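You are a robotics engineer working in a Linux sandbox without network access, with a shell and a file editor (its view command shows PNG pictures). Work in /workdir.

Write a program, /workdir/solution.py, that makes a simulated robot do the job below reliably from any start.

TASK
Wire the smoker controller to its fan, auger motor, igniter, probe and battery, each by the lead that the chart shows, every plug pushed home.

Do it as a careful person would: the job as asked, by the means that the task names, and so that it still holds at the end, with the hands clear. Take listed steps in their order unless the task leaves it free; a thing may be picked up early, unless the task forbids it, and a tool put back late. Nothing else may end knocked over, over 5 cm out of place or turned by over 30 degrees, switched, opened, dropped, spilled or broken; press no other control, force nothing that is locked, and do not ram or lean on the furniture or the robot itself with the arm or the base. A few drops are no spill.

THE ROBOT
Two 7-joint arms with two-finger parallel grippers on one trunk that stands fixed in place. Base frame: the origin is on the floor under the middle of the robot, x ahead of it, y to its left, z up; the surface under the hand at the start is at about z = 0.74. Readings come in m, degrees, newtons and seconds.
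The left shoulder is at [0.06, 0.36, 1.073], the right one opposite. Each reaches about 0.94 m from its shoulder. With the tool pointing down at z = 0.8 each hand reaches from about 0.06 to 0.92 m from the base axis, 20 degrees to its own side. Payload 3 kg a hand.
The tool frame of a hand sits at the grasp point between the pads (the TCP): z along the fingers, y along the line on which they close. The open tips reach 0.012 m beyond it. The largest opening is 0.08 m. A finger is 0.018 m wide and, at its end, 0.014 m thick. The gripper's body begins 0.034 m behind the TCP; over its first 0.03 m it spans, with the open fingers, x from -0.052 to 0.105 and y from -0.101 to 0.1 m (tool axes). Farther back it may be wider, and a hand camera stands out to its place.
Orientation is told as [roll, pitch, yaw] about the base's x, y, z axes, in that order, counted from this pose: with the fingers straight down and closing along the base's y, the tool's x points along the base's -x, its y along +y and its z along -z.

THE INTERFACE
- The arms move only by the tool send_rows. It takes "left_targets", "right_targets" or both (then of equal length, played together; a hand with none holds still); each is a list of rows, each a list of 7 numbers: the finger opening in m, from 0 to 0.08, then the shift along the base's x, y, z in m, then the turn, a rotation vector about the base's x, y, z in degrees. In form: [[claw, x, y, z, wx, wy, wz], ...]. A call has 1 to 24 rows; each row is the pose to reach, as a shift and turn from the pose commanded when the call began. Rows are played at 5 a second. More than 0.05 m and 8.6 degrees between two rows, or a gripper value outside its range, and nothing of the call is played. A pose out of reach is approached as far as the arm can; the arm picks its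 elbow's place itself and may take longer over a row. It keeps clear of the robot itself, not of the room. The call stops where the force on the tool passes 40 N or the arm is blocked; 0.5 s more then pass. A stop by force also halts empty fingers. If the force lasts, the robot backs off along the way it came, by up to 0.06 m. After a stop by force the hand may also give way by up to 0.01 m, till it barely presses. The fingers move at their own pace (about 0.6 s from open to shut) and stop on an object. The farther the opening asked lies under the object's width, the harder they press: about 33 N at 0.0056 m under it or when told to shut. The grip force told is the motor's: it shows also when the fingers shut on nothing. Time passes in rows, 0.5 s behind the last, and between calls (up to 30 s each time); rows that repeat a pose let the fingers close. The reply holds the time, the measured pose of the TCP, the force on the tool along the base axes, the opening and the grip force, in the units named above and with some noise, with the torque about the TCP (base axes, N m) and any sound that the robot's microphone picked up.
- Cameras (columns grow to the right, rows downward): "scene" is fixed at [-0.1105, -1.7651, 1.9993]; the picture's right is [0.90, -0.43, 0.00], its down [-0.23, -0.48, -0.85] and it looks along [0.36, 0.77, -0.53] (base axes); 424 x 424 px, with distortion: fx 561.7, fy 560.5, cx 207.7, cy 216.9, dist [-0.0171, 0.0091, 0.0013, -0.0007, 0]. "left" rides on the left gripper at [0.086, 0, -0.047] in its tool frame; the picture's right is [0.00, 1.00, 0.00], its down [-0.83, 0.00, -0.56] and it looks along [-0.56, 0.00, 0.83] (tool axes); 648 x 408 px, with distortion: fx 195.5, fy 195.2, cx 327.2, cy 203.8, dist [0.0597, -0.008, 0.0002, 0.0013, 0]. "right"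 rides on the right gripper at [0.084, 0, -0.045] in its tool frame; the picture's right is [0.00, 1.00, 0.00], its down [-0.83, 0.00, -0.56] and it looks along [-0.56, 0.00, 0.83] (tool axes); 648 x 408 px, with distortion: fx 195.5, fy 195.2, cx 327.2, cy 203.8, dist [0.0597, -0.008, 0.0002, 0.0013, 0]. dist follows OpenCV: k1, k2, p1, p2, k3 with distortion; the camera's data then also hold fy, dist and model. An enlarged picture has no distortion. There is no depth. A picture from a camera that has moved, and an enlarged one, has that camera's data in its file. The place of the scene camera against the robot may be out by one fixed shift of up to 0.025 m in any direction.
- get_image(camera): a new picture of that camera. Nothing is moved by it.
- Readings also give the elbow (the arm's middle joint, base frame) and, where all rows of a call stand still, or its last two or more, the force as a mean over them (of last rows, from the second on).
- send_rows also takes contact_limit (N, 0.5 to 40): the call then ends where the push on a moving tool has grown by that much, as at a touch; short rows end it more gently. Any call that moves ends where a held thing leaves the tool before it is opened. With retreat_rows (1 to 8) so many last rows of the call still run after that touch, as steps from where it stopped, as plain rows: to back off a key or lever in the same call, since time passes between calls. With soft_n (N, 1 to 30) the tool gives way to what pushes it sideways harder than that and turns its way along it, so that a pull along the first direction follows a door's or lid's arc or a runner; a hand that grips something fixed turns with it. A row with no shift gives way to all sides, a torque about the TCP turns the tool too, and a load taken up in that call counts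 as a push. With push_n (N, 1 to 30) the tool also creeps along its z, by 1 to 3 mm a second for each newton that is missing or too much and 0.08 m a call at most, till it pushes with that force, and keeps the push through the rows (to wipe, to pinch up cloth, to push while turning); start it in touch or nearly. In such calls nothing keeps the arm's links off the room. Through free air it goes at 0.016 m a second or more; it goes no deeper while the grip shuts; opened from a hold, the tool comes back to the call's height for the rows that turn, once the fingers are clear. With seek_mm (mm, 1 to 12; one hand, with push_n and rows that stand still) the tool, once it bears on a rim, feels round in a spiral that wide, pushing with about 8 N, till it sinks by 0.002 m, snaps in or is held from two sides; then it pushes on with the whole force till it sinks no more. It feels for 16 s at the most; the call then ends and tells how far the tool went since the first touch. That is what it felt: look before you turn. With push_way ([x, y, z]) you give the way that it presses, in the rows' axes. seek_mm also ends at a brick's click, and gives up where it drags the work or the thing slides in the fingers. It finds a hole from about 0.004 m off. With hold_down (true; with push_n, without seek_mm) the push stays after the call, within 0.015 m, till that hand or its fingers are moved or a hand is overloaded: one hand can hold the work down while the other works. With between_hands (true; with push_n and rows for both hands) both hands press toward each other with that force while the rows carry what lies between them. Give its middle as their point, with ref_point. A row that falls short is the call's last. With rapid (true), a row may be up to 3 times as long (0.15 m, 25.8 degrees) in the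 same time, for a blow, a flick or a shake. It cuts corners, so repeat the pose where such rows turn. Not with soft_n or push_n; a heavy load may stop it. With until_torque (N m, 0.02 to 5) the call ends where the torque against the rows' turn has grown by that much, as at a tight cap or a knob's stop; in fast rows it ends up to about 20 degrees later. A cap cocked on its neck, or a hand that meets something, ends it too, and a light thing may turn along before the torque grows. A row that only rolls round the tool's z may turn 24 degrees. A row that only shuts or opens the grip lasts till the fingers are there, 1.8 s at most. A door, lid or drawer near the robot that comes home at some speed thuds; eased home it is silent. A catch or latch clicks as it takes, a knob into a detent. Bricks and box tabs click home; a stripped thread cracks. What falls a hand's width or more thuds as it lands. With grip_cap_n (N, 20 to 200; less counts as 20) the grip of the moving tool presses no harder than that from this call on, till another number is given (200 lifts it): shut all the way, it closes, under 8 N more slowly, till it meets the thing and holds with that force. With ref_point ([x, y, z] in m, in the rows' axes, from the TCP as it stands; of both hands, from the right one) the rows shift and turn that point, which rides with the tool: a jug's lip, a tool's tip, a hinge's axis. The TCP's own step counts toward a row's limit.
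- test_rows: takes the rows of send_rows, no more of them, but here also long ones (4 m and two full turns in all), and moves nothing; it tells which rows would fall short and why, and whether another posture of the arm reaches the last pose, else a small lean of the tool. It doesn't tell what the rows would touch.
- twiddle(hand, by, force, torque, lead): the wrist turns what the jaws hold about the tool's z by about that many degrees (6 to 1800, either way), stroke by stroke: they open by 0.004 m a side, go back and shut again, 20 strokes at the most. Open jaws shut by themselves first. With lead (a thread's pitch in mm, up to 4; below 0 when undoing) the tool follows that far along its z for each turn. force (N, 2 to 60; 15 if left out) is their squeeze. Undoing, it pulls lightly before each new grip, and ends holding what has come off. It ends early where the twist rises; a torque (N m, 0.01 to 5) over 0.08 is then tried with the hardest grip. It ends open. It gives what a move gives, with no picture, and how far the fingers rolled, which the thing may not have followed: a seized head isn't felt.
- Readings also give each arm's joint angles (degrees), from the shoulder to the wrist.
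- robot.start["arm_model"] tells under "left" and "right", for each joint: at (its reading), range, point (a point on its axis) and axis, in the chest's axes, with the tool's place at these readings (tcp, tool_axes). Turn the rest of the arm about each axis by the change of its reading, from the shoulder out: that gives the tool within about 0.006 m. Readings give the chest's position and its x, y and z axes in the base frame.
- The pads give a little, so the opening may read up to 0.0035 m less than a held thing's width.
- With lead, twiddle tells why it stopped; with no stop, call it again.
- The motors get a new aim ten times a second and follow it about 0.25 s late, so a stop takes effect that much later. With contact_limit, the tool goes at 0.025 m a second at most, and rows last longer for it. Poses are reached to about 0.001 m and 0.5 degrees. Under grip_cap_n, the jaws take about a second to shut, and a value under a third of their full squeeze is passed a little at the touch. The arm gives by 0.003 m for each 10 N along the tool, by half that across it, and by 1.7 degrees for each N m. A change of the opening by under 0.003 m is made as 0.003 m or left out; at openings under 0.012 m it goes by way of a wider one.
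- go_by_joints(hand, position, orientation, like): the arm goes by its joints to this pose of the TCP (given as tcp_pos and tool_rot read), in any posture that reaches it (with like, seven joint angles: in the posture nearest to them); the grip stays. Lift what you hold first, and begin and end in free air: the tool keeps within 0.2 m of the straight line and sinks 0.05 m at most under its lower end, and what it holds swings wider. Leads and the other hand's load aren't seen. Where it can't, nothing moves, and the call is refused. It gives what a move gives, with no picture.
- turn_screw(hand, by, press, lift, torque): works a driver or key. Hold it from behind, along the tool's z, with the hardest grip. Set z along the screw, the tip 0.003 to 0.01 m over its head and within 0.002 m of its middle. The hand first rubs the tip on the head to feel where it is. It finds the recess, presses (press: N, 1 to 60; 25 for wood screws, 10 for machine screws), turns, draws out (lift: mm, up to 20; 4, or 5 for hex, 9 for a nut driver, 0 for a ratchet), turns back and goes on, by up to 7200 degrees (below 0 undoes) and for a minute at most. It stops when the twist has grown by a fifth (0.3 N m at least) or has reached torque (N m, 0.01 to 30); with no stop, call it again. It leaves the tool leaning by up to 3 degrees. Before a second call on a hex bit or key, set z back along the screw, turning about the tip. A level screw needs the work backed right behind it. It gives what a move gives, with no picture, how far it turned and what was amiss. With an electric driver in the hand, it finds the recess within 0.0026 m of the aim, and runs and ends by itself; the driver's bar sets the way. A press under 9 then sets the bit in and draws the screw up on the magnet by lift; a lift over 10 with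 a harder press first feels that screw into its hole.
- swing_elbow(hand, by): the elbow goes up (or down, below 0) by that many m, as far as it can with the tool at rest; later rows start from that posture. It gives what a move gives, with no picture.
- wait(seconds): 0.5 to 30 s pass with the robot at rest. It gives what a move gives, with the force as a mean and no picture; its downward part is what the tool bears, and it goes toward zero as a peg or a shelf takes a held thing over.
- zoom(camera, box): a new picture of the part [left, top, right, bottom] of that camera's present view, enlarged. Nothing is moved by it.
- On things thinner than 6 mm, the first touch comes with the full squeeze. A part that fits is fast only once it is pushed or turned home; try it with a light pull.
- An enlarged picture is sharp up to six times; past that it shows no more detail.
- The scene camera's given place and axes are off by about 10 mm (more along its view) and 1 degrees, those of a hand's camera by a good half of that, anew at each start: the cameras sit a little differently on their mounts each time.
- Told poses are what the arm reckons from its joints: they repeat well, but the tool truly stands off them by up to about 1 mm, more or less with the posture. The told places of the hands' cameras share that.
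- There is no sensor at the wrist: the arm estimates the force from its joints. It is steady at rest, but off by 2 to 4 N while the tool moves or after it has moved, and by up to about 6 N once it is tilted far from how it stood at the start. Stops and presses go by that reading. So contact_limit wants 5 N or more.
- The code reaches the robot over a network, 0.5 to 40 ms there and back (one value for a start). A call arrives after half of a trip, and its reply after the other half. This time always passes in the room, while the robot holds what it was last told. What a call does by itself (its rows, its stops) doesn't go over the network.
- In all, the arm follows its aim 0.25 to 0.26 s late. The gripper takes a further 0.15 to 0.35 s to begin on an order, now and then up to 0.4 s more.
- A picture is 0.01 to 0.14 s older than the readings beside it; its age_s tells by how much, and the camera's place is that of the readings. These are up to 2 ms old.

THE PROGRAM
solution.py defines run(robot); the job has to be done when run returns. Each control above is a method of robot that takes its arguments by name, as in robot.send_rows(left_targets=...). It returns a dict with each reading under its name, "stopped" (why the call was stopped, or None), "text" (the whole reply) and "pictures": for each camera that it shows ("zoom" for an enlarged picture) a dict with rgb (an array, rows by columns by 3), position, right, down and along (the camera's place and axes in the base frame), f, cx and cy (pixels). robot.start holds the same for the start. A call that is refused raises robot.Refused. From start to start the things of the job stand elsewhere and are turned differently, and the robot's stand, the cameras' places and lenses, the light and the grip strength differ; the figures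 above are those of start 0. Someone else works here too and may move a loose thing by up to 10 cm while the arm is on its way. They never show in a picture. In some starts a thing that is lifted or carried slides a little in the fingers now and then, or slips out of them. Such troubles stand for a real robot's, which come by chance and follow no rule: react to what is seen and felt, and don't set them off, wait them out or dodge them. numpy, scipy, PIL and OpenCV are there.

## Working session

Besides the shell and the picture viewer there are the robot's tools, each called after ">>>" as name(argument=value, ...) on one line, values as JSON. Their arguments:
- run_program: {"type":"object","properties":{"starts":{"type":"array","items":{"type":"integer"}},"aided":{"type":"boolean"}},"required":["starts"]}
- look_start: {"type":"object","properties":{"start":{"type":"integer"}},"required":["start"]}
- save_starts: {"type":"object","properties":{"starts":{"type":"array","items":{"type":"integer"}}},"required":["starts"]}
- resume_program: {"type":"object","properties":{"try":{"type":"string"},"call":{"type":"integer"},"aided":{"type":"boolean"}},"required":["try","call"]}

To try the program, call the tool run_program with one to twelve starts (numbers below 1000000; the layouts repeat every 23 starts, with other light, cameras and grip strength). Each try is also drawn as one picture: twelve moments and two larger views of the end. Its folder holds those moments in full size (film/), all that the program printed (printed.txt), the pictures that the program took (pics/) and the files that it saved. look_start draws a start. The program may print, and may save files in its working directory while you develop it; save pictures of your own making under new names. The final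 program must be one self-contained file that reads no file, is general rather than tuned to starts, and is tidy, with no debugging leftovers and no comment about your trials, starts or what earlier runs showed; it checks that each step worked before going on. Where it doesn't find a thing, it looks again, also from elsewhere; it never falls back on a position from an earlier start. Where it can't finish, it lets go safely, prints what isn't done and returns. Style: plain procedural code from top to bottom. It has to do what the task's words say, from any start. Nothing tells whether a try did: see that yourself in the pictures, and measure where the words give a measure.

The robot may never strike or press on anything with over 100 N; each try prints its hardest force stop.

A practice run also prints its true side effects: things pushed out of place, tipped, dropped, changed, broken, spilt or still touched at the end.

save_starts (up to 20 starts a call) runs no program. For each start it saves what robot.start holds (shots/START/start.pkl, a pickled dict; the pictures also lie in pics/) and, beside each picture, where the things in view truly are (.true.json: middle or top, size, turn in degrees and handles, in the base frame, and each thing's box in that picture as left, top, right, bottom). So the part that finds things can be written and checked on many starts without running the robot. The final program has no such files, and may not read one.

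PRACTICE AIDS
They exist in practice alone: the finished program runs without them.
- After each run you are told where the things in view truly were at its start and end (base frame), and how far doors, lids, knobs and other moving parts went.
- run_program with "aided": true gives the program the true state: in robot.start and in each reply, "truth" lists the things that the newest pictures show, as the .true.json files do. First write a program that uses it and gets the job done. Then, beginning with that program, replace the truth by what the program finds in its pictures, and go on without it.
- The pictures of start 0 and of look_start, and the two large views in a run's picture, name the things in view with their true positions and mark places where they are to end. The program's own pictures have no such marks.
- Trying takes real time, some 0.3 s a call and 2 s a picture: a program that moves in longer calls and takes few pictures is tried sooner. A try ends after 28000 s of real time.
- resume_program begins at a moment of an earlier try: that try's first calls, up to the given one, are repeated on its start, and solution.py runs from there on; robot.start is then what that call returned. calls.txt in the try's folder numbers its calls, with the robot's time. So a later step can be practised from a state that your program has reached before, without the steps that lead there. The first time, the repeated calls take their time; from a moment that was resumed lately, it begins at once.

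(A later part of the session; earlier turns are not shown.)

```bash
cd /workdir; cat src/a_base.py src/b_panel.py
```

```text
"""Wire the smoker controller to its five devices with the leads that the chart names."""

from itertools import combinations, product
from types import SimpleNamespace

import cv2
import numpy as np
from scipy import ndimage, sparse
from scipy.optimize import least_squares, linear_sum_assignment
from scipy.sparse.csgraph import connected_components, dijkstra
from scipy.spatial import cKDTree
from scipy.spatial.transform import Rotation

PORTS = ("FAN", "AUGER", "IGNITER", "PROBE", "POWER")
HANDS = ("left", "right")
SIDE = {"left": 1.0, "right": -1.0}
UP = np.array([0.0, 0.0, 1.0])
TOOL_DOWN = np.diag([-1.0, 1.0, -1.0])
ROW_TURN = 8.3
FAST, STEADY, SLOW, CREEP = 0.045, 0.025, 0.012, 0.004  # m for each row

# Sizes of the things, in m.
TABLE_GUESS = 0.74
SOCKET_HEIGHT = 0.046
SOCKET_PITCH = 0.042
HOLE_RADIUS, RING_RADIUS = 0.0033, 0.0083
BOARD_EDGE = 0.012
PLUG_RADIUS, PLUG_LENGTH = 0.0065, 0.0265
PIN_LENGTH = 0.009
CABLE_RADIUS = 0.002
LEG = 0.225  # from a plug's middle to the bend halfway along its lead
# Outlines of a plug's body and of its boot: places along the axis from the body's middle, with radii.
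PLUG_SHAPE = ((0.0132, 0.0054), (0.0122, 0.0065), (-0.0122, 0.0065), (-0.0132, 0.0054))
BOOT_SHAPE = ((-0.0132, 0.0039), (-0.024, 0.0026), (-0.03, 0.002))

# How a plug is held: the lean of the hand, and the TCP's place behind and above the plug's middle.
LEAN = 24.0
GRIP_BACK, GRIP_UP = 0.011, 0.0085
PLUG_OPENING = 0.022
PINCH_BACK = -0.002
# Heights of the TCP over the table: with the fingertips on it, while carrying, and clear of everything.
TOUCH, CARRY, HOVER = 0.015, 0.085, 0.18


class CannotFinish(Exception):
    """The job cannot be taken any further."""


# ---------------------------------------------------------------- geometry

def unit(v):
    return v / np.linalg.norm(v, axis=-1, keepdims=True)


def wrap(degrees):
    return (degrees + 180.0) % 360.0 - 180.0


def direction(heading, tilt=0.0):
    h, t = np.broadcast_arrays(np.radians(heading), np.radians(tilt))
    return np.stack([np.cos(h) * np.cos(t), np.sin(h) * np.cos(t), np.sin(t)], axis=-1)


def heading_of(v):
    return np.degrees(np.arctan2(v[..., 1], v[..., 0]))


def tool_axes(heading, lean, roll=0.0):
    """Fingers down, leaning towards the heading, the camera on the side facing away from it."""
    angles = np.stack(np.broadcast_arrays(heading, roll, -lean), axis=-1)
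    return Rotation.from_euler("ZXY", angles, degrees=True).as_matrix() @ TOOL_DOWN


def pose(position, heading, lean=LEAN, roll=0.0):
    """One pose, or an array of them, as position, heading, lean and roll."""
    return np.stack(np.broadcast_arrays(*np.transpose(position), heading, lean, roll), axis=-1).astype(float)


def shifted(start, shift):
    return start + np.concatenate([shift, np.zeros_like(shift)], axis=-1)


def turn_between(start, end):
    return Rotation.from_matrix(end @ start.T).as_rotvec(degrees=True)


# ---------------------------------------------------------------- moving

def call(job, control, **arguments):
    """Run one control of the robot and keep its readings and the sounds it heard."""
    reply = getattr(job.robot, control)(**arguments)
    job.reading = reply
    job.heard += " ".join(line for line in reply["text"].splitlines() if line.startswith("heard"))
    return reply


def measured_pose(job, hand):
    """Position, heading, lean and roll of a tool; the heading is counted on past half a turn."""
    turn = Rotation.from_euler("xyz", job.reading[hand + "_tool_rot"], degrees=True)
    heading, roll, pitch = turn.as_euler("ZXY", degrees=True)
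    known = job.aim[hand][3] if hand in job.aim else 0.0
    return pose(job.reading[hand + "_tcp_pos"], known + wrap(heading - known), -pitch, roll)


def force_on(job, hand):
    return np.array(job.reading[hand + "_wrist_force"])


def steps_through(start, waypoints, speed):
    """Poses through the waypoints, no farther apart than a row may be."""
    steps = []
    for end in waypoints:
        turn = np.linalg.norm(end[3:] - start[3:]) * 1.03
        count = max(np.linalg.norm(end[:3] - start[:3]) / speed, turn / ROW_TURN, 1.0)
        count = int(np.ceil(count - 1e-6))
        steps += [start + (end - start) * (k + 1) / count for k in range(count)]
        start = end
    return steps


def rows_for(start, steps, opening):
    axes = tool_axes(*start[3:])
    return [[float(opening), *(step[:3] - start[:3]).tolist(),
             *turn_between(axes, tool_axes(*step[3:])).tolist()] for step in steps]


def play(job, steps, **options):
    """Send one call's worth of poses for each named hand. Tells whether nothing stopped them."""
    rows = {hand + "_targets": rows_for(job.aim[hand], poses, job.opening[hand]) for hand, poses in steps.items()}
    stopped = call(job, "send_rows", **rows, **options)["stopped"]
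    job.aim.update({hand: measured_pose(job, hand) if stopped else poses[-1] for hand, poses in steps.items()})
    return not stopped


def move(job, paths, speed=FAST, settle=0):
    """Take each named hand through its waypoints, all at once. Tells whether they arrived."""
    steps = {hand: steps_through(job.aim[hand], path, speed) for hand, path in paths.items()}
    count = max(len(s) for s in steps.values()) + settle
    steps = {hand: s + [s[-1]] * (count - len(s)) for hand, s in steps.items()}
    for first in range(0, count, 22):
        arrived = play(job, {hand: s[first:first + 22] for hand, s in steps.items()})
        for hand in HANDS:
            now = measured_pose(job, hand)
            gap = np.abs(now - job.aim[hand])
            if (gap[:3].max() > 0.004 or gap[3:].max() > 2.0) and np.linalg.norm(force_on(job, hand)) < 8:
                job.aim[hand] = now
                arrived = arrived and hand not in paths
        if not arrived:
            return False
    return True


def set_fingers(job, hand, opening):
    """Open or shut the fingers where the hand stands, and tell how far apart they end."""
    job.opening[hand] = opening
    play(job, {hand: [job.aim[hand]] * 2})
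    return job.reading[hand + "_width"]


# ---------------------------------------------------------------- cameras

def camera_axes(picture):
    return Rotation.from_matrix(np.column_stack([picture[k] for k in ("right", "down", "along")])).as_matrix()


def read_mount(start, hand):
    """The told place of a hand's camera in its tool frame, and its lens."""
    picture = start["pictures"][hand]
    tool = Rotation.from_euler("xyz", start[hand + "_tool_rot"], degrees=True).as_matrix() @ TOOL_DOWN
    return SimpleNamespace(origin=tool.T @ (np.array(picture["position"]) - start[hand + "_tcp_pos"]),
                           axes=tool.T @ camera_axes(picture), lens=picture, error=np.zeros(6))


def place_camera(view, error):
    """Set a view's camera to its told place, corrected by the error of the mount."""
    view.origin = view.told_origin + view.told_axes @ error[:3]
    view.axes = view.told_axes @ Rotation.from_rotvec(error[3:]).as_matrix()


def zoom_box(job, hand, points):
    """The part of a hand camera's present picture that holds the points."""
    mount, now = job.mount[hand], measured_pose(job, hand)
    lens, tool = mount.lens, tool_axes(*now[3:])
    camera = SimpleNamespace(told_origin=now[:3] + tool @ mount.origin, told_axes=tool @ mount.axes)
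    place_camera(camera, mount.error)
    seen = (points - camera.origin) @ camera.axes
    flat = seen[:, :2] / np.maximum(seen[:, 2:], 0.01)
    square = np.minimum((flat ** 2).sum(axis=1, keepdims=True), 4.0)
    k1, k2 = lens.get("dist", (0.0, 0.0))[:2]
    pixels = flat * (1 + k1 * square + k2 * square ** 2) * lens["f"] + [lens["cx"], lens["cy"]]
    size = np.array(lens["rgb"].shape[1::-1])
    low = np.clip(np.floor(pixels.min(axis=0)), 0, size - 40)
    high = np.clip(np.ceil(pixels.max(axis=0)), low + 40, size)
    return [int(v) for v in (*low, *high)]


def look(job, hand, points):
    """An enlarged picture of the points from a hand's camera."""
    picture = job.robot.zoom(camera=hand, box=zoom_box(job, hand, np.asarray(points)))["pictures"]["zoom"]
    view = SimpleNamespace(hand=hand, rgb=np.asarray(picture["rgb"]), focal=picture["f"],
                           centre=np.array([picture["cx"], picture["cy"]]) - 0.5,
                           told_origin=np.array(picture["position"]), told_axes=camera_axes(picture))
    place_camera(view, job.mount[hand].error)
    return view


def corners(middle, *halves):
    """The corners of the box that reaches from the middle by each half edge, both ways."""
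    points = np.array([middle], float)
    for half in halves:
        points = np.vstack([points - half, points + half])
    return points


def project(view, points):
    seen = (points - view.origin) @ view.axes
    return seen[..., :2] / np.maximum(seen[..., 2:], 1e-3) * view.focal + view.centre


def rays(view, pixels):
    flat = (np.asarray(pixels, float) - view.centre) / view.focal
    return unit(np.concatenate([flat, np.ones_like(flat[..., :1])], axis=-1) @ view.axes.T)


def on_plane(view, pixels, point, normal):
    way = rays(view, pixels)
    return view.origin + way * ((point - view.origin) @ normal / (way @ normal))[..., None]


def resample(view, points, image=None):
    """What a view shows at a grid of points, and where it shows anything."""
    image = view.rgb if image is None else image
    pixels = project(view, points).astype(np.float32)
    inside = ((pixels >= 0) & (pixels <= np.array(image.shape[1::-1]) - 1)).all(axis=-1)
    return cv2.remap(image, pixels[..., 0], pixels[..., 1], cv2.INTER_LINEAR,
                     borderMode=cv2.BORDER_REPLICATE), inside


def grid(corner, across, down, width, height):
    return corner + np.arange(width)[None, :, None] * across + np.arange(height)[:, None, None] * down


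# ---------------------------------------------------------------- the sockets

def find_rings(view, middle, left, reach, height, step=0.0005, least=0.8):
    """Pixels of the socket rings on the upright plane through middle that runs along left."""
    corner = middle + left * reach + UP * height
    plane = grid(corner, -left * step, -UP * step, int(2 * reach / step), int(2 * height / step))
    image, inside = resample(view, plane)
    grey = image.astype(np.float32).mean(axis=2)
    half = int(np.ceil(RING_RADIUS / step))
    radius = np.hypot(*np.mgrid[-half:half + 1, -half:half + 1]) * step
    window = (radius < RING_RADIUS - 0.0015).astype(np.float32)
    window /= window.sum()
    pattern = np.clip((radius - HOLE_RADIUS) / 0.0016 + 0.5, 0, 1)
    pattern -= (pattern * window).sum()
    pattern = (pattern * window / np.sqrt((pattern ** 2 * window).sum())).astype(np.float32)
    mean = cv2.filter2D(grey, -1, window)
    spread = np.sqrt(np.maximum(cv2.filter2D(grey * grey, -1, window) - mean * mean, 0) + (0.04 * mean + 1) ** 2)
    score = cv2.filter2D(grey, -1, pattern) / spread
    score[~ndimage.minimum_filter(inside, 2 * half + 1, mode="constant")] = 0
    found = []
    for row, column in np.argwhere((score > least) & (score == ndimage.maximum_filter(score, 2 * half))):
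        right, down = ((a - c) / (2 * (a - 2 * b + c)) for a, b, c in
                       (score[row, column - 1:column + 2], score[row - 1:row + 2, column]))
        found.append(plane[row, column] - (left * right + UP * down) * step)
    return project(view, np.array(found).reshape(-1, 3))


def row_of_five(view, pixels, height):
    """The five evenly spaced rings of the controller, from left to right, or None."""
    points = on_plane(view, pixels, UP * height, UP)
    best, best_error = None, 0.004
    for i, j in combinations(np.argsort(-points[:, 1]), 2):
        span = points[j] - points[i]
        if abs(np.linalg.norm(span) / (4 * SOCKET_PITCH) - 1) < 0.12 and abs(span[0]) < 0.5 * abs(span[1]):
            gaps = np.linalg.norm(points[i] + np.outer(np.linspace(0, 1, 5), span) - points[:, None], axis=2)
            if gaps.min(axis=0).max() < best_error:
                best, best_error = pixels[gaps.argmin(axis=0)], gaps.min(axis=0).max()
    return best


def set_panel(job, sockets):
    """The panel's frame from its sockets, of which the controller's are the first five."""
    left = np.linalg.svd(sockets[:, :2] - sockets[:, :2].mean(axis=0))[2][0]
    job.left = np.r_[left * np.sign(left[1]), 0.0]
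    job.inward = np.cross(job.left, UP)
    job.ahead = heading_of(job.inward)
    job.middle = sockets[:5].mean(axis=0)
    job.table = job.middle[2] - SOCKET_HEIGHT
    job.sockets = sockets


def on_panel(job, out, left, up):
    """The point that lies so far in front of, to the left of and above the controller's middle socket."""
    return job.middle + np.stack(np.broadcast_arrays(out, left, up), axis=-1) @ [-job.inward, job.left, UP]


def panel_place(job, points):
    """How far points lie in front of, to the left of and above the controller's middle socket."""
    shift = points - job.middle
    return -shift @ job.inward, shift @ job.left, shift[..., 2]


def find_controller(job):
    """Look along the table, from several places if need be, for the controller's row of sockets."""
    height = TABLE_GUESS + SOCKET_HEIGHT
    across = np.array([0.0, 1.0, 0.0])
    for x, y, z in ((0.62, 0.0, 1.02), (0.58, 0.12, 0.96), (0.58, -0.12, 0.96), (0.50, 0.0, 1.0)):
        move(job, {hand: [pose([x, y + 0.22 * SIDE[hand], z], 0, 35)] for hand in HANDS}, settle=1)
        for offset in (0.04, 0.2, -0.12):
            for hand in HANDS:
                middle = np.array([x + 0.18, y + offset * SIDE[hand], height])
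                view = look(job, hand, corners(middle, across * 0.21, UP * 0.08))
                row = row_of_five(view, find_rings(view, middle, across, 0.3, 0.1, 0.0008, 0.7), height)
                if row is not None:
                    set_panel(job, on_plane(view, row, UP * height, UP))
                    return
    raise CannotFinish("the controller was not found")


def adjust(job, sightings, sockets, caution):
    """Fit the sockets' places and both cameras' mounts to sightings (view, socket numbers, pixels)."""
    def misses(values):
        points, errors = values[12:].reshape(-1, 3), dict(zip(HANDS, values[:12].reshape(2, 6)))
        parts = [values[:12] * caution, (points - sockets).ravel() * 0.002,
                 (points[:, 2] - points[:5, 2].mean()) * 0.1]
        for view, numbers, pixels in sightings:
            place_camera(view, errors[view.hand])
            scale = np.linalg.norm(points[numbers] - view.origin, axis=1, keepdims=True) / view.focal
            parts.append(((project(view, points[numbers]) - pixels) * scale).ravel())
        return np.concatenate(parts) * 1000

    guess = np.r_[job.mount["left"].error, job.mount["right"].error, sockets.ravel()]
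    values = least_squares(misses, guess, loss="soft_l1", f_scale=0.3, x_scale=0.01).x
    for hand, error in zip(HANDS, values[:12].reshape(2, 6)):
        job.mount[hand].error = error
    set_panel(job, values[12:].reshape(-1, 3))
    return np.percentile(np.abs(misses(values)[12 + 4 * len(sockets):]), 90) / 1000


def device_sockets(job, rings, gate):
    """Places in the controller's row, besides its own sockets, where several views show a ring."""
    points = np.vstack([on_plane(view, pixels, job.middle, job.inward) for view, pixels in rings])
    points = points[(np.abs(points[:, 2] - job.middle[2]) < gate)
                    & (np.abs((points - job.middle) @ job.left) > 2.8 * SOCKET_PITCH)]
    points = points[np.argsort(-points @ job.left)]
    groups = np.split(points, np.flatnonzero(-np.diff(points @ job.left) > 0.025) + 1)
    return np.array([np.median(group, axis=0) for group in groups if len(group) >= 3]).reshape(-1, 3)


def fit_panel(job, rings):
    """Match the rings seen to sockets and fit, ever more strictly. Tells whether all ten agree well."""
    rows = [(view, row_of_five(view, pixels, job.middle[2])) for view, pixels in rings]
    rows = [(view, np.arange(5), row) for view, row in rows if row is not None]
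    if len({view.hand for view, _, _ in rows}) < 2:
        return False
    miss = adjust(job, rows, job.sockets[:5], 0.06)
    for gate in (0.019, 0.014, 0.006):
        for view, _ in rings:
            place_camera(view, job.mount[view.hand].error)
        sockets = np.vstack([job.sockets[:5], device_sockets(job, rings, gate)])
        sightings = []
        for view, pixels in rings:
            gaps = np.linalg.norm(on_plane(view, pixels, job.middle, job.inward)[:, None] - sockets, axis=2)
            near, numbers = np.nonzero(gaps < gate)
            sightings.append((view, numbers, pixels[near]))
        miss = adjust(job, sightings, sockets, 0.02)
    return len(job.sockets) == 10 and miss < 0.001


def calibrate(job):
    """See the sockets from differently turned hands; that gives their places and the cameras' mounts."""
    stations = [(0.14, 0.22, 0.13, 25, 30, 0), (0.10, 0.21, 0.16, 35, 0, 0), (0.10, 0.21, 0.13, 0, 15, 24),
                (0.09, 0.23, 0.08, -20, 30, 0), (0.13, 0.22, 0.12, 20, 28, -24)]
    rings = []
    for extra in (0.0, 0.03, -0.02):
        for out, aside, up, turn, lean, roll in stations:
            move(job, {hand: [pose(on_panel(job, out + abs(extra), (aside + extra) * side, up),
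                                   job.ahead - turn * side, lean, roll * side)]
                       for hand, side in SIDE.items()}, settle=1)
            for hand, side in SIDE.items():
                for aside, reach in ((0.0, 0.12), (0.3 * side, 0.18)):
                    middle = on_panel(job, 0, aside, 0)
                    view = look(job, hand, corners(middle, job.left * reach, UP * 0.045))
                    rings.append((view, find_rings(view, middle, job.left, reach + 0.04, 0.04)))
        if fit_panel(job, rings):
            return [view for view, _ in rings]
    raise CannotFinish("the ten sockets were not found")
```

```bash
cd /workdir; cat src/d_table.py src/e_plug.py
```

```text
# ---------------------------------------------------------------- the leads on the table

def ground_of(image, window):
    """A picture without the things in it that are much narrower than the window."""
    small = cv2.resize(image, None, fx=1 / 3, fy=1 / 3, interpolation=cv2.INTER_AREA)
    return cv2.resize(cv2.medianBlur(small, window // 6 * 2 + 1), image.shape[1::-1])


def lead_shares(job, image, ground):
    """For each lead, how much of each pixel it covers, judged against the colour of the ground."""
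    ratio = (cv2.GaussianBlur(image, (0, 0), 0.7) + 4.0) / (ground + 4.0)
    tint = chroma(ratio)
    cast = ground.reshape(-1, 3).mean(axis=0)
    tints = chroma(np.array(job.colours) / (cast / cast.mean()))
    coloured = np.abs(chroma(np.array(job.colours))) > 0.1
    turns = np.abs(np.angle(tint / tints[:, None, None])) + np.where(coloured, 0, 9)[:, None, None]
    shares = np.abs(tint) / np.abs(tints)[:, None, None] * (turns == turns.min(axis=0)) * (turns < 0.6)
    contrast = np.clip((250 / (ground + 4.0)).mean(axis=-1) - 1, 0.12, 0.45)
    shares[~coloured] = (ratio.mean(axis=-1) - 1.02 - 4 * np.maximum(np.abs(tint) - 0.08, 0)) / contrast
    return np.clip(shares * 1.6 - 0.3, 0, 1).astype(np.float32)


def other_leads(shares, lead):
    return np.delete(shares, lead, axis=0).max(axis=0)


def open_sockets(job, lead):
    return [socket for socket in job.ports[lead] if socket not in job.home]


def table_grid(job):
    """Points a millimetre apart, just above the free part of the table."""
    near, far, left, right = job.free
    return grid(on_panel(job, near, left, 0.004 - SOCKET_HEIGHT), -job.left * 0.001, -job.inward * 0.001,
                int((left - right) * 1000), int((far - near) * 1000))


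def map_value(job, image, points):
    """What a map of the table holds at the points; zero beyond it."""
    out, left, _ = panel_place(job, points)
    return ndimage.map_coordinates(image, [1000 * (out - job.free[0]), 1000 * (job.free[2] - left)], order=1)


def measure_table(job, views):
    """Narrow the free part of the table to where its colour goes on."""
    points = table_grid(job)[::4, ::4]
    alike = np.zeros(points.shape[:2], bool)
    for view in views:
        image, inside = resample(view, points)
        image = cv2.medianBlur(image, 5) + 4.0
        colour = np.median(image[:40][inside[:40]], axis=0)
        alike |= inside & (np.abs(chroma(image / colour)) < 0.055)
    depth = np.argmax(np.cumsum(alike.mean(axis=1) - 0.5))
    sums = np.cumsum(alike[:depth].mean(axis=0) - 0.5)
    near, _, left, _ = job.free
    job.free = (near, near + 0.004 * (depth - 1), left - 0.004 * (np.argmin(sums) + 4), left - 0.004 * (np.argmax(sums) - 4))


def plug_pattern():
    """Places on and around a plug, along and across it from its middle, and what each counts for."""
    along, across = np.mgrid[-0.032:0.0221:0.002, -0.012:0.0121:0.002].reshape(2, -1)
    half, aside = PLUG_LENGTH / 2, np.abs(across)
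    body = (np.abs(along) < half - 0.001) & (aside < PLUG_RADIUS - 0.001)
    tail = (along < -half) & (aside < 0.001)
    around = (aside > PLUG_RADIUS + 0.003) | (along > half + 0.004) | ((along < -half - 0.004) & (aside > 0.005))
    weights = 0.75 * body / body.sum() + 0.25 * tail / tail.sum() - 1.2 * around / around.sum()
    return (along + 1j * across)[weights != 0], weights[weights != 0]


def find_plugs(job, view, shares, lead, points):
    """A lead's plugs in a map made from one view; other leads may hide parts of them."""
    share, others = shares[lead], other_leads(shares, lead)
    pattern, weights = plug_pattern()
    headings = np.arange(-180, 180, 6)
    shifts = (np.mgrid[-6:7:2, -6:7:2].reshape(2, -1).T @ [1, 1j])[:, None, None]
    places = shifts + 1000 * pattern * np.exp(1j * np.radians(headings))[:, None]
    blob = cv2.GaussianBlur(share + 0.5 * others * (cv2.blur(share, (13, 13)) > 0.35), (0, 0), 5)
    plugs = []
    for row, column in np.argwhere((blob > 0.5) & (blob == ndimage.maximum_filter(blob, 13)))[:12]:
        own, hidden = (ndimage.map_coordinates(image, [row - places.real, column - places.imag], order=1)
                       for image in (share, others))
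        scores = own @ weights + 0.6 * hidden @ np.maximum(weights, 0)
        shift, turn = np.unravel_index(np.argmax(scores), scores.shape)
        middle = points[row, column] + (shifts[shift, 0, 0].real * job.inward + shifts[shift, 0, 0].imag * job.left) / 1000
        middle = on_plane(view, project(view, middle), UP * (job.table + PLUG_RADIUS), UP)
        plugs.append(SimpleNamespace(lead=lead, middle=middle, heading=job.ahead + headings[turn], tilt=0.0,
                                     score=scores.max()))
    return plugs


def lead_graph(job, scene, lead):
    """Points on a lead, and the lengths between neighbours; a gap that no other lead fills counts as longer."""
    seen = cv2.blur(scene.shares[lead], (3, 3))[::2, ::2] > 0.38
    points = table_grid(job)[::2, ::2][seen]
    if len(points) < 30:
        return points[:0], None
    first, second = cKDTree(points).query_pairs(0.02, output_type="ndarray").T
    steps = points[second] - points[first]
    filled = np.min([map_value(job, scene.shares.max(axis=0), points[first] + part * steps) for part in (0.25, 0.5, 0.75)], axis=0)
    lengths = np.linalg.norm(steps, axis=1)
    lengths = lengths * (1 + 10 * lengths) * np.where(filled > 0.25, 1, 4)
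    graph = sparse.csr_matrix((lengths, (first, second)), shape=(len(points),) * 2)
    pieces = connected_components(graph, directed=False)[1]
    kept = np.bincount(pieces)[pieces] >= 30
    return points[kept], graph[kept][:, kept]


def trace_lead(job, scene, lead):
    """How a lead lies: its points with their distances from its plugs, and its bend or its plugged-in end."""
    points, graph = lead_graph(job, scene, lead)
    if len(points) == 0:
        return None

    def from_place(place):
        gaps = np.linalg.norm((points - place)[:, :2], axis=1)
        distances, before = dijkstra(graph, directed=False, indices=np.argmin(gaps), return_predecessors=True)
        return distances + gaps.min(), before

    lie = SimpleNamespace(lead=lead, points=points, plugs=scene.plugs[lead], anchor=None)
    ends = [plug.middle for plug in lie.plugs]
    if len(open_sockets(job, lead)) == 1:
        lie.anchor = job.sockets[(set(job.ports[lead]) & job.home).pop()] - job.inward * PLUG_LENGTH / 2
        from_anchor, lie.before = from_place(lie.anchor)
        lie.from_plug = np.abs(2 * LEG - from_anchor)
        if ends:
            from_end = from_place(ends[0])[0]
            lie.from_plug = np.where(np.isfinite(from_end), from_end, lie.from_plug)
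    else:
        ends = ends or [points[np.argmax(np.linalg.norm(points - points.mean(axis=0), axis=1))]]
        lie.from_plug = np.min([from_place(end)[0] for end in ends], axis=0)
        farthest = lie.from_plug[np.isfinite(lie.from_plug)].max()
        lie.off_bend = np.abs(lie.from_plug - (np.clip(farthest, LEG, 1.1 * LEG) if len(ends) == 2 else LEG))
        lie.bend = points[np.argmin(lie.off_bend)]
    lie.course = points[np.isfinite(lie.from_plug)]
    lie.middle = lie.course.mean(axis=0)
    return lie


def winding(job, lie, place, heading):
    """A heading at a place on a lead that is plugged in, counted on from its socket through all its curves."""
    index, path = np.argmin(np.linalg.norm((lie.points - place)[:, :2], axis=1)), []
    while index >= 0:
        if not path or np.linalg.norm(lie.points[index] - path[-1]) > 0.012:
            path.append(lie.points[index])
        index = lie.before[index]
    path = np.array([lie.anchor, *path[-2::-1], place] if len(path) > 1 else [lie.anchor, place])
    headings = np.r_[job.ahead + 180, heading_of(np.diff(path, axis=0)), heading]
    return headings[0] + wrap(np.diff(headings)).sum()


def lies_on(job, scene, upper, lower):
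    """Whether one lead hides a part of another."""
    first, second = cKDTree(lower.course).query_pairs(0.012, output_type="ndarray").T
    between = (lower.course[first] + lower.course[second]) / 2
    on_top = map_value(job, scene.shares[upper.lead] - scene.shares[lower.lead], between) > 0.5
    return (on_top & (cKDTree(upper.course).query(between)[0] < 0.002)).sum() > 4


def map_table(job, views):
    """For each lead, a map of where it lies on the table, its loose plugs and its course."""
    points = table_grid(job)
    nearest = np.full(points.shape[:2], np.inf)
    scene = SimpleNamespace(shares=np.zeros((len(PORTS), *nearest.shape), np.float32), plugs=[[] for _ in PORTS])
    found = []
    for view in views:
        image, inside = resample(view, points)
        columns = np.flatnonzero(inside.any(axis=0))
        part = np.s_[..., columns[0]:columns[-1] + 1]
        image, inside, seen_points = image[:, part[1]], inside[part], points[:, part[1]]
        shares = lead_shares(job, image, ground_of(image, 60)) * inside
        distance = np.where(inside, np.linalg.norm(seen_points - view.origin, axis=2), np.inf)
        scene.shares[part] = np.where(distance < nearest[part], shares, scene.shares[part])
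        nearest[part] = np.minimum(nearest[part], distance)
        found += [plug for lead in range(len(PORTS)) if open_sockets(job, lead)
                  for plug in find_plugs(job, view, shares, lead, seen_points)]
    for plug in sorted(found, key=lambda plug: -plug.score):
        plugs = scene.plugs[plug.lead]
        if (plug.score > 0.6 and len(plugs) < len(open_sockets(job, plug.lead))
                and all(np.linalg.norm(plug.middle - other.middle) > 0.019 for other in plugs)):
            plugs.append(plug)
    scene.lies = [trace_lead(job, scene, lead) if open_sockets(job, lead) else None for lead in range(len(PORTS))]
    return scene


def look_at_table(job):
    """Four pictures that cover the table, from both hands above it."""
    for _ in range(3):
        if move(job, {hand: [pose(on_panel(job, 0.09, 0.24 * side, 0.19), job.ahead, -20)]
                      for hand, side in SIDE.items()}, settle=1):
            break
    return [look(job, hand, corners(on_panel(job, 0.16, aside * side, -SOCKET_HEIGHT), job.left * 0.19, job.inward * 0.16))
            for hand, side in SIDE.items() for aside in (0.13, 0.44)]


# ---------------------------------------------------------------- a plug from close by

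def plug_cover(view, values, pixels, blur, parts=(PLUG_SHAPE, BOOT_SHAPE)):
    """How much a plug (middle, heading, tilt) would cover each pixel of a view; blur is in pixels."""
    axis = direction(*values[3:])
    aside = direction(values[3] + 90)
    angles = np.linspace(0, 2 * np.pi, 32, endpoint=False)
    rim = np.outer(np.cos(angles), aside) + np.outer(np.sin(angles), np.cross(axis, aside))
    way = np.diff(project(view, values[:3] + np.outer([0, 0.01], axis)), axis=0)[0]
    angles = angles + 0.35 * np.sin(2 * angles) + np.arctan2(way[1], way[0])
    normals = np.array([np.cos(angles), np.sin(angles)])
    heights = pixels @ normals
    depth = -np.inf
    for part in parts:
        outline = project(view, np.vstack([values[:3] + axis * along + rim * radius for along, radius in part]))
        depth = np.maximum(depth, ((outline @ normals).max(axis=0) - heights).min(axis=1))
    return 0.5 + 0.5 * np.tanh(depth / blur)


def plug_patch(job, view, lead, middle):
    """Pixels around a plug, half a millimetre apart, with the lead's share of each and the other leads'."""
    step = 0.0005 * view.focal / np.linalg.norm(middle - view.origin)
    pixels = (project(view, middle) + step * np.moveaxis(np.mgrid[-80:81, -80:81], 0, -1)).astype(np.float32)
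    image = cv2.remap(view.rgb, pixels[..., 0], pixels[..., 1], cv2.INTER_LINEAR, borderMode=cv2.BORDER_REPLICATE)
    shares = lead_shares(job, image, ground_of(image, 100))
    return SimpleNamespace(view=view, step=step, pixels=pixels.reshape(-1, 2), own=shares[lead],
                           others=other_leads(shares, lead))


def fit_plug(job, views, plug):
    """The plug's place and direction that fit its outline in the views best, with a score up to one."""
    patches = [plug_patch(job, view, plug.lead, plug.middle) for view in views]
    start = values = np.r_[plug.middle, plug.heading, plug.tilt]
    spread = np.array([0.01, 0.01, 0.005, 30, 12])
    for blur in (4.0, 1.2):
        samples = []
        for patch in patches:
            near = plug_cover(patch.view, values, patch.pixels, (blur + 3) * patch.step, [PLUG_SHAPE]) > 0.1
            chosen = np.flatnonzero(near)[::3 if blur > 2 else 1]
            own, others = (cv2.GaussianBlur(image, (0, 0), 0.8 * blur).ravel()[chosen] for image in (patch.own, patch.others))
            samples.append((patch.view, patch.pixels[chosen], blur * patch.step, own, 1 - 0.6 * others))

        def misses(values):
            return np.concatenate([(plug_cover(view, values, pixels, width) - own) * weight
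                                   for view, pixels, width, own, weight in samples] + [(values - start) / spread])

        values = least_squares(misses, values, x_scale=spread, loss="soft_l1", f_scale=0.5, max_nfev=15, xtol=1e-4).x
    scores = [1 - (np.abs(plug_cover(view, values, pixels, width) - own) * weight).sum()
              / (2 * plug_cover(view, values, pixels, width).sum() + 1) for view, pixels, width, own, weight in samples]
    return SimpleNamespace(lead=plug.lead, middle=values[:3], heading=values[3], tilt=values[4], score=min(scores))
```

```bash
cd /workdir; cat src/f_plan.py
```

```text
# ---------------------------------------------------------------- where a hand can go and grip

def hand_points():
    """Points on the outside of a hand, in its tool frame: body, block, camera and fingertips."""
    body = [(x, y, -0.034) for x in (-0.022, 0.022) for y in np.linspace(-0.102, 0.102, 11)]
    wider = [(x, y, -0.06) for x in (-0.032, 0.032) for y in (-0.102, 0.102)]
    block = [(-0.053, y, -0.046) for y in (-0.016, 0.016)]
    camera = [(x, y, z) for x, z in ((0.088, -0.04), (0.106, -0.06)) for y in (-0.024, 0.0, 0.024)]
    tips = [(x, y, 0.012) for x in (-0.009, 0.009) for y in (-0.034, 0.0, 0.034)]
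    return np.array(body + wider + block + camera + tips)


def clearance(job, poses, plugged):
    """How far a hand down at the table stays off the panel and off the plugs in the given sockets."""
    points = poses[:, None, :3] + hand_points() @ tool_axes(*poses[:, 3:].T).transpose(0, 2, 1)
    out, left, up = panel_place(job, points)
    sockets = panel_place(job, job.sockets)[1]
    wall = np.where(up < -0.028, BOARD_EDGE, 0.0)
    for socket in plugged:
        wall[(np.abs(left - sockets[socket]) < 0.022) & (up < 0.018)] = 0.05
    wall[(left > sockets.max() + 0.13) | (left < sockets.min() - 0.13)] = -1.0
    return (out - wall).min(axis=1)


def within_turn(job, hand, poses):
    """The poses with their headings counted the way round that the arm's wrist can turn."""
    middle = heading_of(poses[..., :3] - job.shoulder[hand]) - 12 * SIDE[hand]
    return pose(poses[..., :3], middle + wrap(poses[..., 3] - middle), poses[..., 4])


def in_reach(job, hand, poses):
    wrist = poses[..., :3] - 0.207 * tool_axes(*poses[..., 3:].T)[..., 2]
    turn = wrap(SIDE[hand] * (poses[..., 3] - heading_of(poses[..., :3] - job.shoulder[hand])) + 12)
    return (np.linalg.norm(wrist - job.shoulder[hand], axis=-1) < 0.795) & (np.abs(turn) < 134)


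def grip_poses(job, middles, headings, back=GRIP_BACK):
    """Poses with the fingertips on the table, so far behind each of the middles."""
    places = np.atleast_2d(middles - np.asarray(back)[..., None] * direction(headings))
    return pose(np.c_[places[:, :2], np.full(len(places), job.table + TOUCH)], headings)


def socket_pose(job, socket, out):
    """The pose that holds a plug in line with a socket, so far short of home."""
    return pose(job.sockets[socket] - job.inward * (PLUG_LENGTH / 2 + GRIP_BACK + out) + UP * GRIP_UP, job.ahead)


def hands_for(job, sockets):
    """The hands that can push a plug into one of the sockets."""
    return [hand for hand in HANDS if any(in_reach(job, hand, socket_pose(job, socket, -0.01)) for socket in sockets)]


def covered(job, image, poses, inner, outer, length=0.008):
    """The share of two strips, one on each side of each pose, that a map shows as covered, added up."""
    along, across = (values.ravel() for values in np.meshgrid(np.linspace(-length, length, 5), np.linspace(inner, outer, 7)))
    ahead, aside = direction(poses[:, 3, None]), direction(poses[:, 3, None] + 90)
    return sum(map_value(job, image, poses[:, None, :3] + along[:, None] * ahead + side * across[:, None] * aside).mean(axis=1)
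               for side in (-1, 1))


def clutter(job, scene, lead, poses, opening):
    """About how many cables would come under the fingers, or between them beside the lead."""
    return 4 * (covered(job, scene.shares.max(axis=0), poses, opening / 2, opening / 2 + 0.015)
                + covered(job, other_leads(scene.shares, lead), poses, 0.0, opening / 2))


def tried_before(job, poses):
    """How often a grip close to each pose has failed."""
    return sum(((np.linalg.norm(poses[:, :2] - other[:2], axis=1) < 0.015) & (np.abs(wrap(poses[:, 3] - other[3])) < 40))
               * 1.0 for other in job.failed) + np.zeros(len(poses))


def plug_grips(job, scene, plug):
    """The ways to take a plug by its body, one for each hand that can, with what speaks against each."""
    poses = grip_poses(job, plug.middle, plug.heading)
    cost = clutter(job, scene, plug.lead, poses, PLUG_OPENING + 0.002)[0]
    if clearance(job, poses, job.home)[0] < 0.006 or cost > 2.2:
        return []
    return [SimpleNamespace(hand=hand, lead=plug.lead, plug=plug, pose=within_turn(job, hand, poses[0]),
                            opening=PLUG_OPENING, place=plug.middle, onward=plug.heading, beyond=0.0,
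                            cost=1.5 * cost + 1.5 * tried_before(job, poses)[0] + 0.2 * (SIDE[hand] * poses[0, 1] < 0))
            for hand in HANDS if in_reach(job, hand, poses)[0]]


def pinch_costs(job, scene, lead, places, headings):
    """Poses that pinch a cable at the places, with the better opening for each and what speaks against it."""
    poses = grip_poses(job, places, headings, PINCH_BACK)
    own = cv2.blur(scene.shares[lead], (5, 5))
    own /= max(np.percentile(map_value(job, own, places), 70), 0.2)
    openings = np.array([0.02, 0.034])
    costs = np.array([2 * clutter(job, scene, lead, poses, opening) + 20 * (opening - 0.02)
                      + 1.2 * covered(job, own, poses, 0.004, opening / 2) for opening in openings])
    rest = 1.5 * tried_before(job, poses) + 0.5 * np.maximum(1 - map_value(job, own, places), 0)
    rest[clearance(job, poses, job.home) < 0.006] = np.inf
    return poses, openings[costs.argmin(axis=0)], costs.min(axis=0) + rest


def cable_grips(job, scene, lie, penalties):
    """For each hand, the best way to pinch a lead's cable, given a penalty for each of its points."""
    usable = np.flatnonzero((lie.from_plug > 0.035) & (penalties < 4))
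    if len(usable) == 0:
        return []
    chosen, headings = (values.ravel() for values in np.meshgrid(usable[::2], np.arange(-180.0, 180.0, 10.0)))
    poses, openings, costs = pinch_costs(job, scene, lie.lead, lie.points[chosen], headings)
    costs += penalties[chosen] + 0.5 * (np.abs(wrap(headings - job.ahead)) > 120)
    grips = []
    for hand in HANDS:
        possible = np.where(in_reach(job, hand, poses), costs + 0.2 * (SIDE[hand] * poses[:, 1] < 0), np.inf)
        best = np.argmin(possible)
        if possible[best] < 6:
            place, beyond = lie.points[chosen[best]], lie.from_plug[chosen[best]]
            close = (np.linalg.norm(lie.points - place, axis=1) < 0.012) & np.isfinite(lie.from_plug)
            slope = (lie.from_plug[close] - beyond) @ (lie.points[close] - place) @ direction(headings[best])
            grips.append(SimpleNamespace(hand=hand, lead=lie.lead, plug=None, pose=within_turn(job, hand, poses[best]),
                                         opening=openings[best], place=place, beyond=beyond,
                                         onward=headings[best] + 180 * (slope > 0), cost=possible[best]))
    return grips


# ---------------------------------------------------------------- where a lead or a plug is to lie

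def edge_margin(job, points):
    """How far the outermost of the points is from the table's edges."""
    out, left, _ = panel_place(job, points)
    return np.min([job.free[1] - out, job.free[2] - left, left - job.free[3]], axis=0).min(axis=-1)


def in_front_of(job, lead, points):
    """From zero to one, how much points lie where a lead is to hang between its sockets."""
    left = panel_place(job, points)[1]
    first, last = np.sort(panel_place(job, job.sockets[job.ports[lead]])[1])
    return np.clip(np.minimum(left - first, last - left) / 0.02 + 2, 0, 1)


def socket_on(job, lead, side):
    """The left or the right one of a lead's sockets."""
    return max(job.ports[lead], key=lambda socket: side * job.sockets[socket] @ job.left)


def taking_costs(job, scene, lead, middles, headings, socket):
    """What speaks against a plug lying so, if it is to be taken to a socket next."""
    poses = grip_poses(job, middles, headings)
    reached = np.any([in_reach(job, hand, shifted(poses, -0.02 * SIDE[hand] * job.left))
                      for hand in hands_for(job, [socket])], axis=0)
    others = cv2.blur(other_leads(scene.shares, lead), (9, 9))
    return (np.clip((0.04 - clearance(job, poses, job.home)) / 0.03, 0, 2) ** 2 + 1.5 * ~reached
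            + 4 * covered(job, others, poses, 0.0, 0.035, 0.03))


def ready_costs(job, scene, lead, bends, pointings):
    """What speaks against a lead lying so just before it is wired: its first socket should face its middle."""
    costs = np.zeros(len(bends))
    for side in (-1, 1):
        mine = np.sign(direction(pointings) @ job.left) == side
        first = socket_on(job, lead, -side)
        costs[mine] = 6 * np.maximum(np.abs((bends[mine] - job.sockets[first]) @ job.left + 0.12 * side) - 0.02, 0)
        for leg in (-1, 1):
            middles = bends[mine] + 0.21 * direction(pointings[mine]) + 0.022 * leg * direction(pointings[mine] + 90)
            costs[mine] += 0.6 * taking_costs(job, scene, lead, middles, pointings[mine], socket_on(job, lead, leg))
    return costs + 0.004 * np.abs(np.abs(wrap(pointings - job.ahead)) - 85)


def waiting_costs(job, lead, points):
    """What speaks against a lead's points lying so while the leads before it are wired."""
    costs = 0.8 * np.abs((points.mean(axis=1) - job.sockets[job.ports[lead]].mean(axis=0)) @ job.left)
    for earlier in range(job.lead, lead):
        inside = in_front_of(job, earlier, points)
        costs += (6 if earlier == job.lead else 1) * (inside.mean(axis=1) + 0.3 * inside[:, 0])
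    return costs


def plan_laying(job, scene, grip):
    """Add to a grip on a loose lead where to lay that lead down, and what speaks against that."""
    lie = scene.lies[grip.lead]
    out, aside, pointings = (values.ravel() for values in np.meshgrid(
        np.arange(0.07, job.free[1] - 0.04, 0.015), np.arange(job.free[3] + 0.04, job.free[2] - 0.04, 0.02),
        job.ahead + np.outer([-1, 1], np.arange(55, 116, 15))))
    bends = on_panel(job, out, aside, -SOCKET_HEIGHT)
    grip.hang = LEG + max(LEG - grip.beyond, 0.0)
    along = np.r_[0, np.repeat(np.linspace(0.02, grip.hang, 8), 2)][:, None]
    across = np.r_[0, np.tile([-0.022, 0.022], 8)][:, None]
    points = bends[:, None] + along * direction(pointings)[:, None] + across * direction(pointings + 90)[:, None]
    others = map_value(job, cv2.GaussianBlur(other_leads(scene.shares, grip.lead), (0, 0), 12), points)
    costs = (np.clip((0.06 - edge_margin(job, points)) / 0.025, 0, 4) ** 2 + 8 * others.mean(axis=1) + 3 * others[:, 0]
             + np.clip((0.05 - panel_place(job, points)[0].min(axis=1)) / 0.02, 0, 3) ** 2)
    for other in scene.lies:
        if other and other is not lie and other.anchor is None:
            costs += np.clip(2.5 - np.linalg.norm(points - other.bend, axis=2).min(axis=1) / 0.02, 0, 1.5)
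    costs += ready_costs(job, scene, grip.lead, bends, pointings) if grip.lead == job.lead \
        else waiting_costs(job, grip.lead, points)
    poses = grip_poses(job, bends, grip.pose[3] + pointings - heading_of(lie.middle - grip.place), PINCH_BACK)
    starts = shifted(poses, grip.hang * direction(pointings))
    allowed = in_reach(job, grip.hand, poses) & in_reach(job, grip.hand, starts) & (clearance(job, poses, job.home) > 0.02)
    costs += 0.002 * np.abs(within_turn(job, grip.hand, poses)[:, 3] - grip.pose[3]) + 100 * ~allowed
    best = np.argmin(costs)
    grip.goal, grip.pointing = within_turn(job, grip.hand, poses[best]), pointings[best]
    grip.cost += costs[best]
    return grip


def lifting_grip(job, scene, lie, off_bend=0.0):
    """The best way to move a loose lead: by its bend, where it cannot hook on to anything. None if there is none."""
    grips = [plan_laying(job, scene, grip)
             for grip in cable_grips(job, scene, lie, np.minimum(14 * np.abs(lie.off_bend - off_bend), 3 + lie.off_bend))]
    return min(grips, key=lambda grip: grip.cost, default=None)


def final_winding(job, lie):
    """The winding of a lead's second plug when it is in its socket and the lead hangs in a plain curve."""
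    return job.ahead + 180 - 180 * np.sign((job.sockets[open_sockets(job, lie.lead)[0]] - lie.anchor) @ job.left)


def plan_sweep(job, scene, grip):
    """Add to a grip near the free end of a plugged-in lead where to lay that end, and what speaks against that."""
    lie, socket = scene.lies[grip.lead], open_sockets(job, grip.lead)[0]
    final, now = final_winding(job, lie), winding(job, lie, grip.place, grip.onward)
    out, aside, turns = (values.ravel() for values in np.meshgrid(
        np.arange(0.1, job.free[1] - 0.03, 0.015), np.arange(-0.34, 0.35, 0.02), np.arange(45.0, 226.0, 15.0)))
    middles = on_panel(job, out, panel_place(job, lie.anchor)[1] + aside, -SOCKET_HEIGHT)
    windings = final + turns * np.sign(job.ahead + 180 - final)
    poses = grip_poses(job, middles, windings, grip.beyond if grip.plug is None else GRIP_BACK)
    poses[:, 3] = grip.pose[3] + windings - now
    others = cv2.blur(other_leads(scene.shares, grip.lead), (9, 9))
    stretch = np.linalg.norm(poses[:, :3] - lie.anchor, axis=1) / (2 * LEG - grip.beyond)
    costs = (taking_costs(job, scene, grip.lead, middles, windings, socket) + 2 * covered(job, others, poses, 0.0, 0.026)
             + np.clip((0.06 - edge_margin(job, middles[:, None])) / 0.025, 0, 4) ** 2
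             + 1.0 * (1 - np.cos(np.radians(windings - heading_of(middles - lie.anchor))))
             + 0.006 * np.abs(turns - 90) + 3 * np.abs(stretch - 0.68)
             + 0.8 * (np.linalg.norm(poses[:, :2] - grip.pose[:2], axis=1) < 0.03))
    allowed = in_reach(job, grip.hand, poses) & (np.abs(within_turn(job, grip.hand, poses) - poses)[:, 3] < 1)
    allowed &= (stretch < 0.8) & (clearance(job, poses, job.home) > 0.02) & (edge_margin(job, poses[:, None, :3]) > 0.015)
    costs += 100 * ~allowed
    grip.goal = poses[np.argmin(costs)]
    grip.cost += costs.min()
    return grip


def sweeping_grip(job, scene, lie):
    """The best way to lay the free end of a plugged-in lead where it can be taken. None if there is none."""
    close = np.linalg.norm((lie.points - lie.anchor)[:, :2], axis=1) < 0.11
    grips = cable_grips(job, scene, lie, 0.4 + 6 * np.abs(np.minimum(lie.from_plug, 1) - 0.055) + 2 * close)
    grips += [grip for plug in lie.plugs for grip in plug_grips(job, scene, plug)]
    return min((plan_sweep(job, scene, grip) for grip in grips), key=lambda grip: grip.cost, default=None)


def misfit(job, scene, lie, grip, socket):
    """What speaks against taking a plug straight to a socket: loops, a long drag or a hard second plug."""
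    if lie.anchor is not None:
        turn = final_winding(job, lie) - winding(job, lie, grip.place, grip.onward)
        return 4.0 * (abs(turn - (job.ahead - grip.pose[3])) > 90)
    cost = 8 * max(abs(np.linalg.norm(job.sockets[socket] - lie.bend) - 0.19) - 0.05, 0)
    cost += 1.0 * any(other and other is not lie and lies_on(job, scene, other, lie) for other in scene.lies)
    pointing = heading_of(lie.middle - lie.bend)
    cost += 0.7 * (socket != socket_on(job, lie.lead, -np.sign(direction(pointing) @ job.left)))
    for other in lie.plugs:
        if other is not grip.plug:
            leg = np.sign((grip.place - other.middle) @ direction(pointing + 90))
            cost += 0.8 * (socket != socket_on(job, lie.lead, leg))
            cost += 0.6 * (clearance(job, grip_poses(job, other.middle, other.heading), job.home)[0] < 0.01)
    return cost + 0.7 * (len(lie.plugs) < 2)
```

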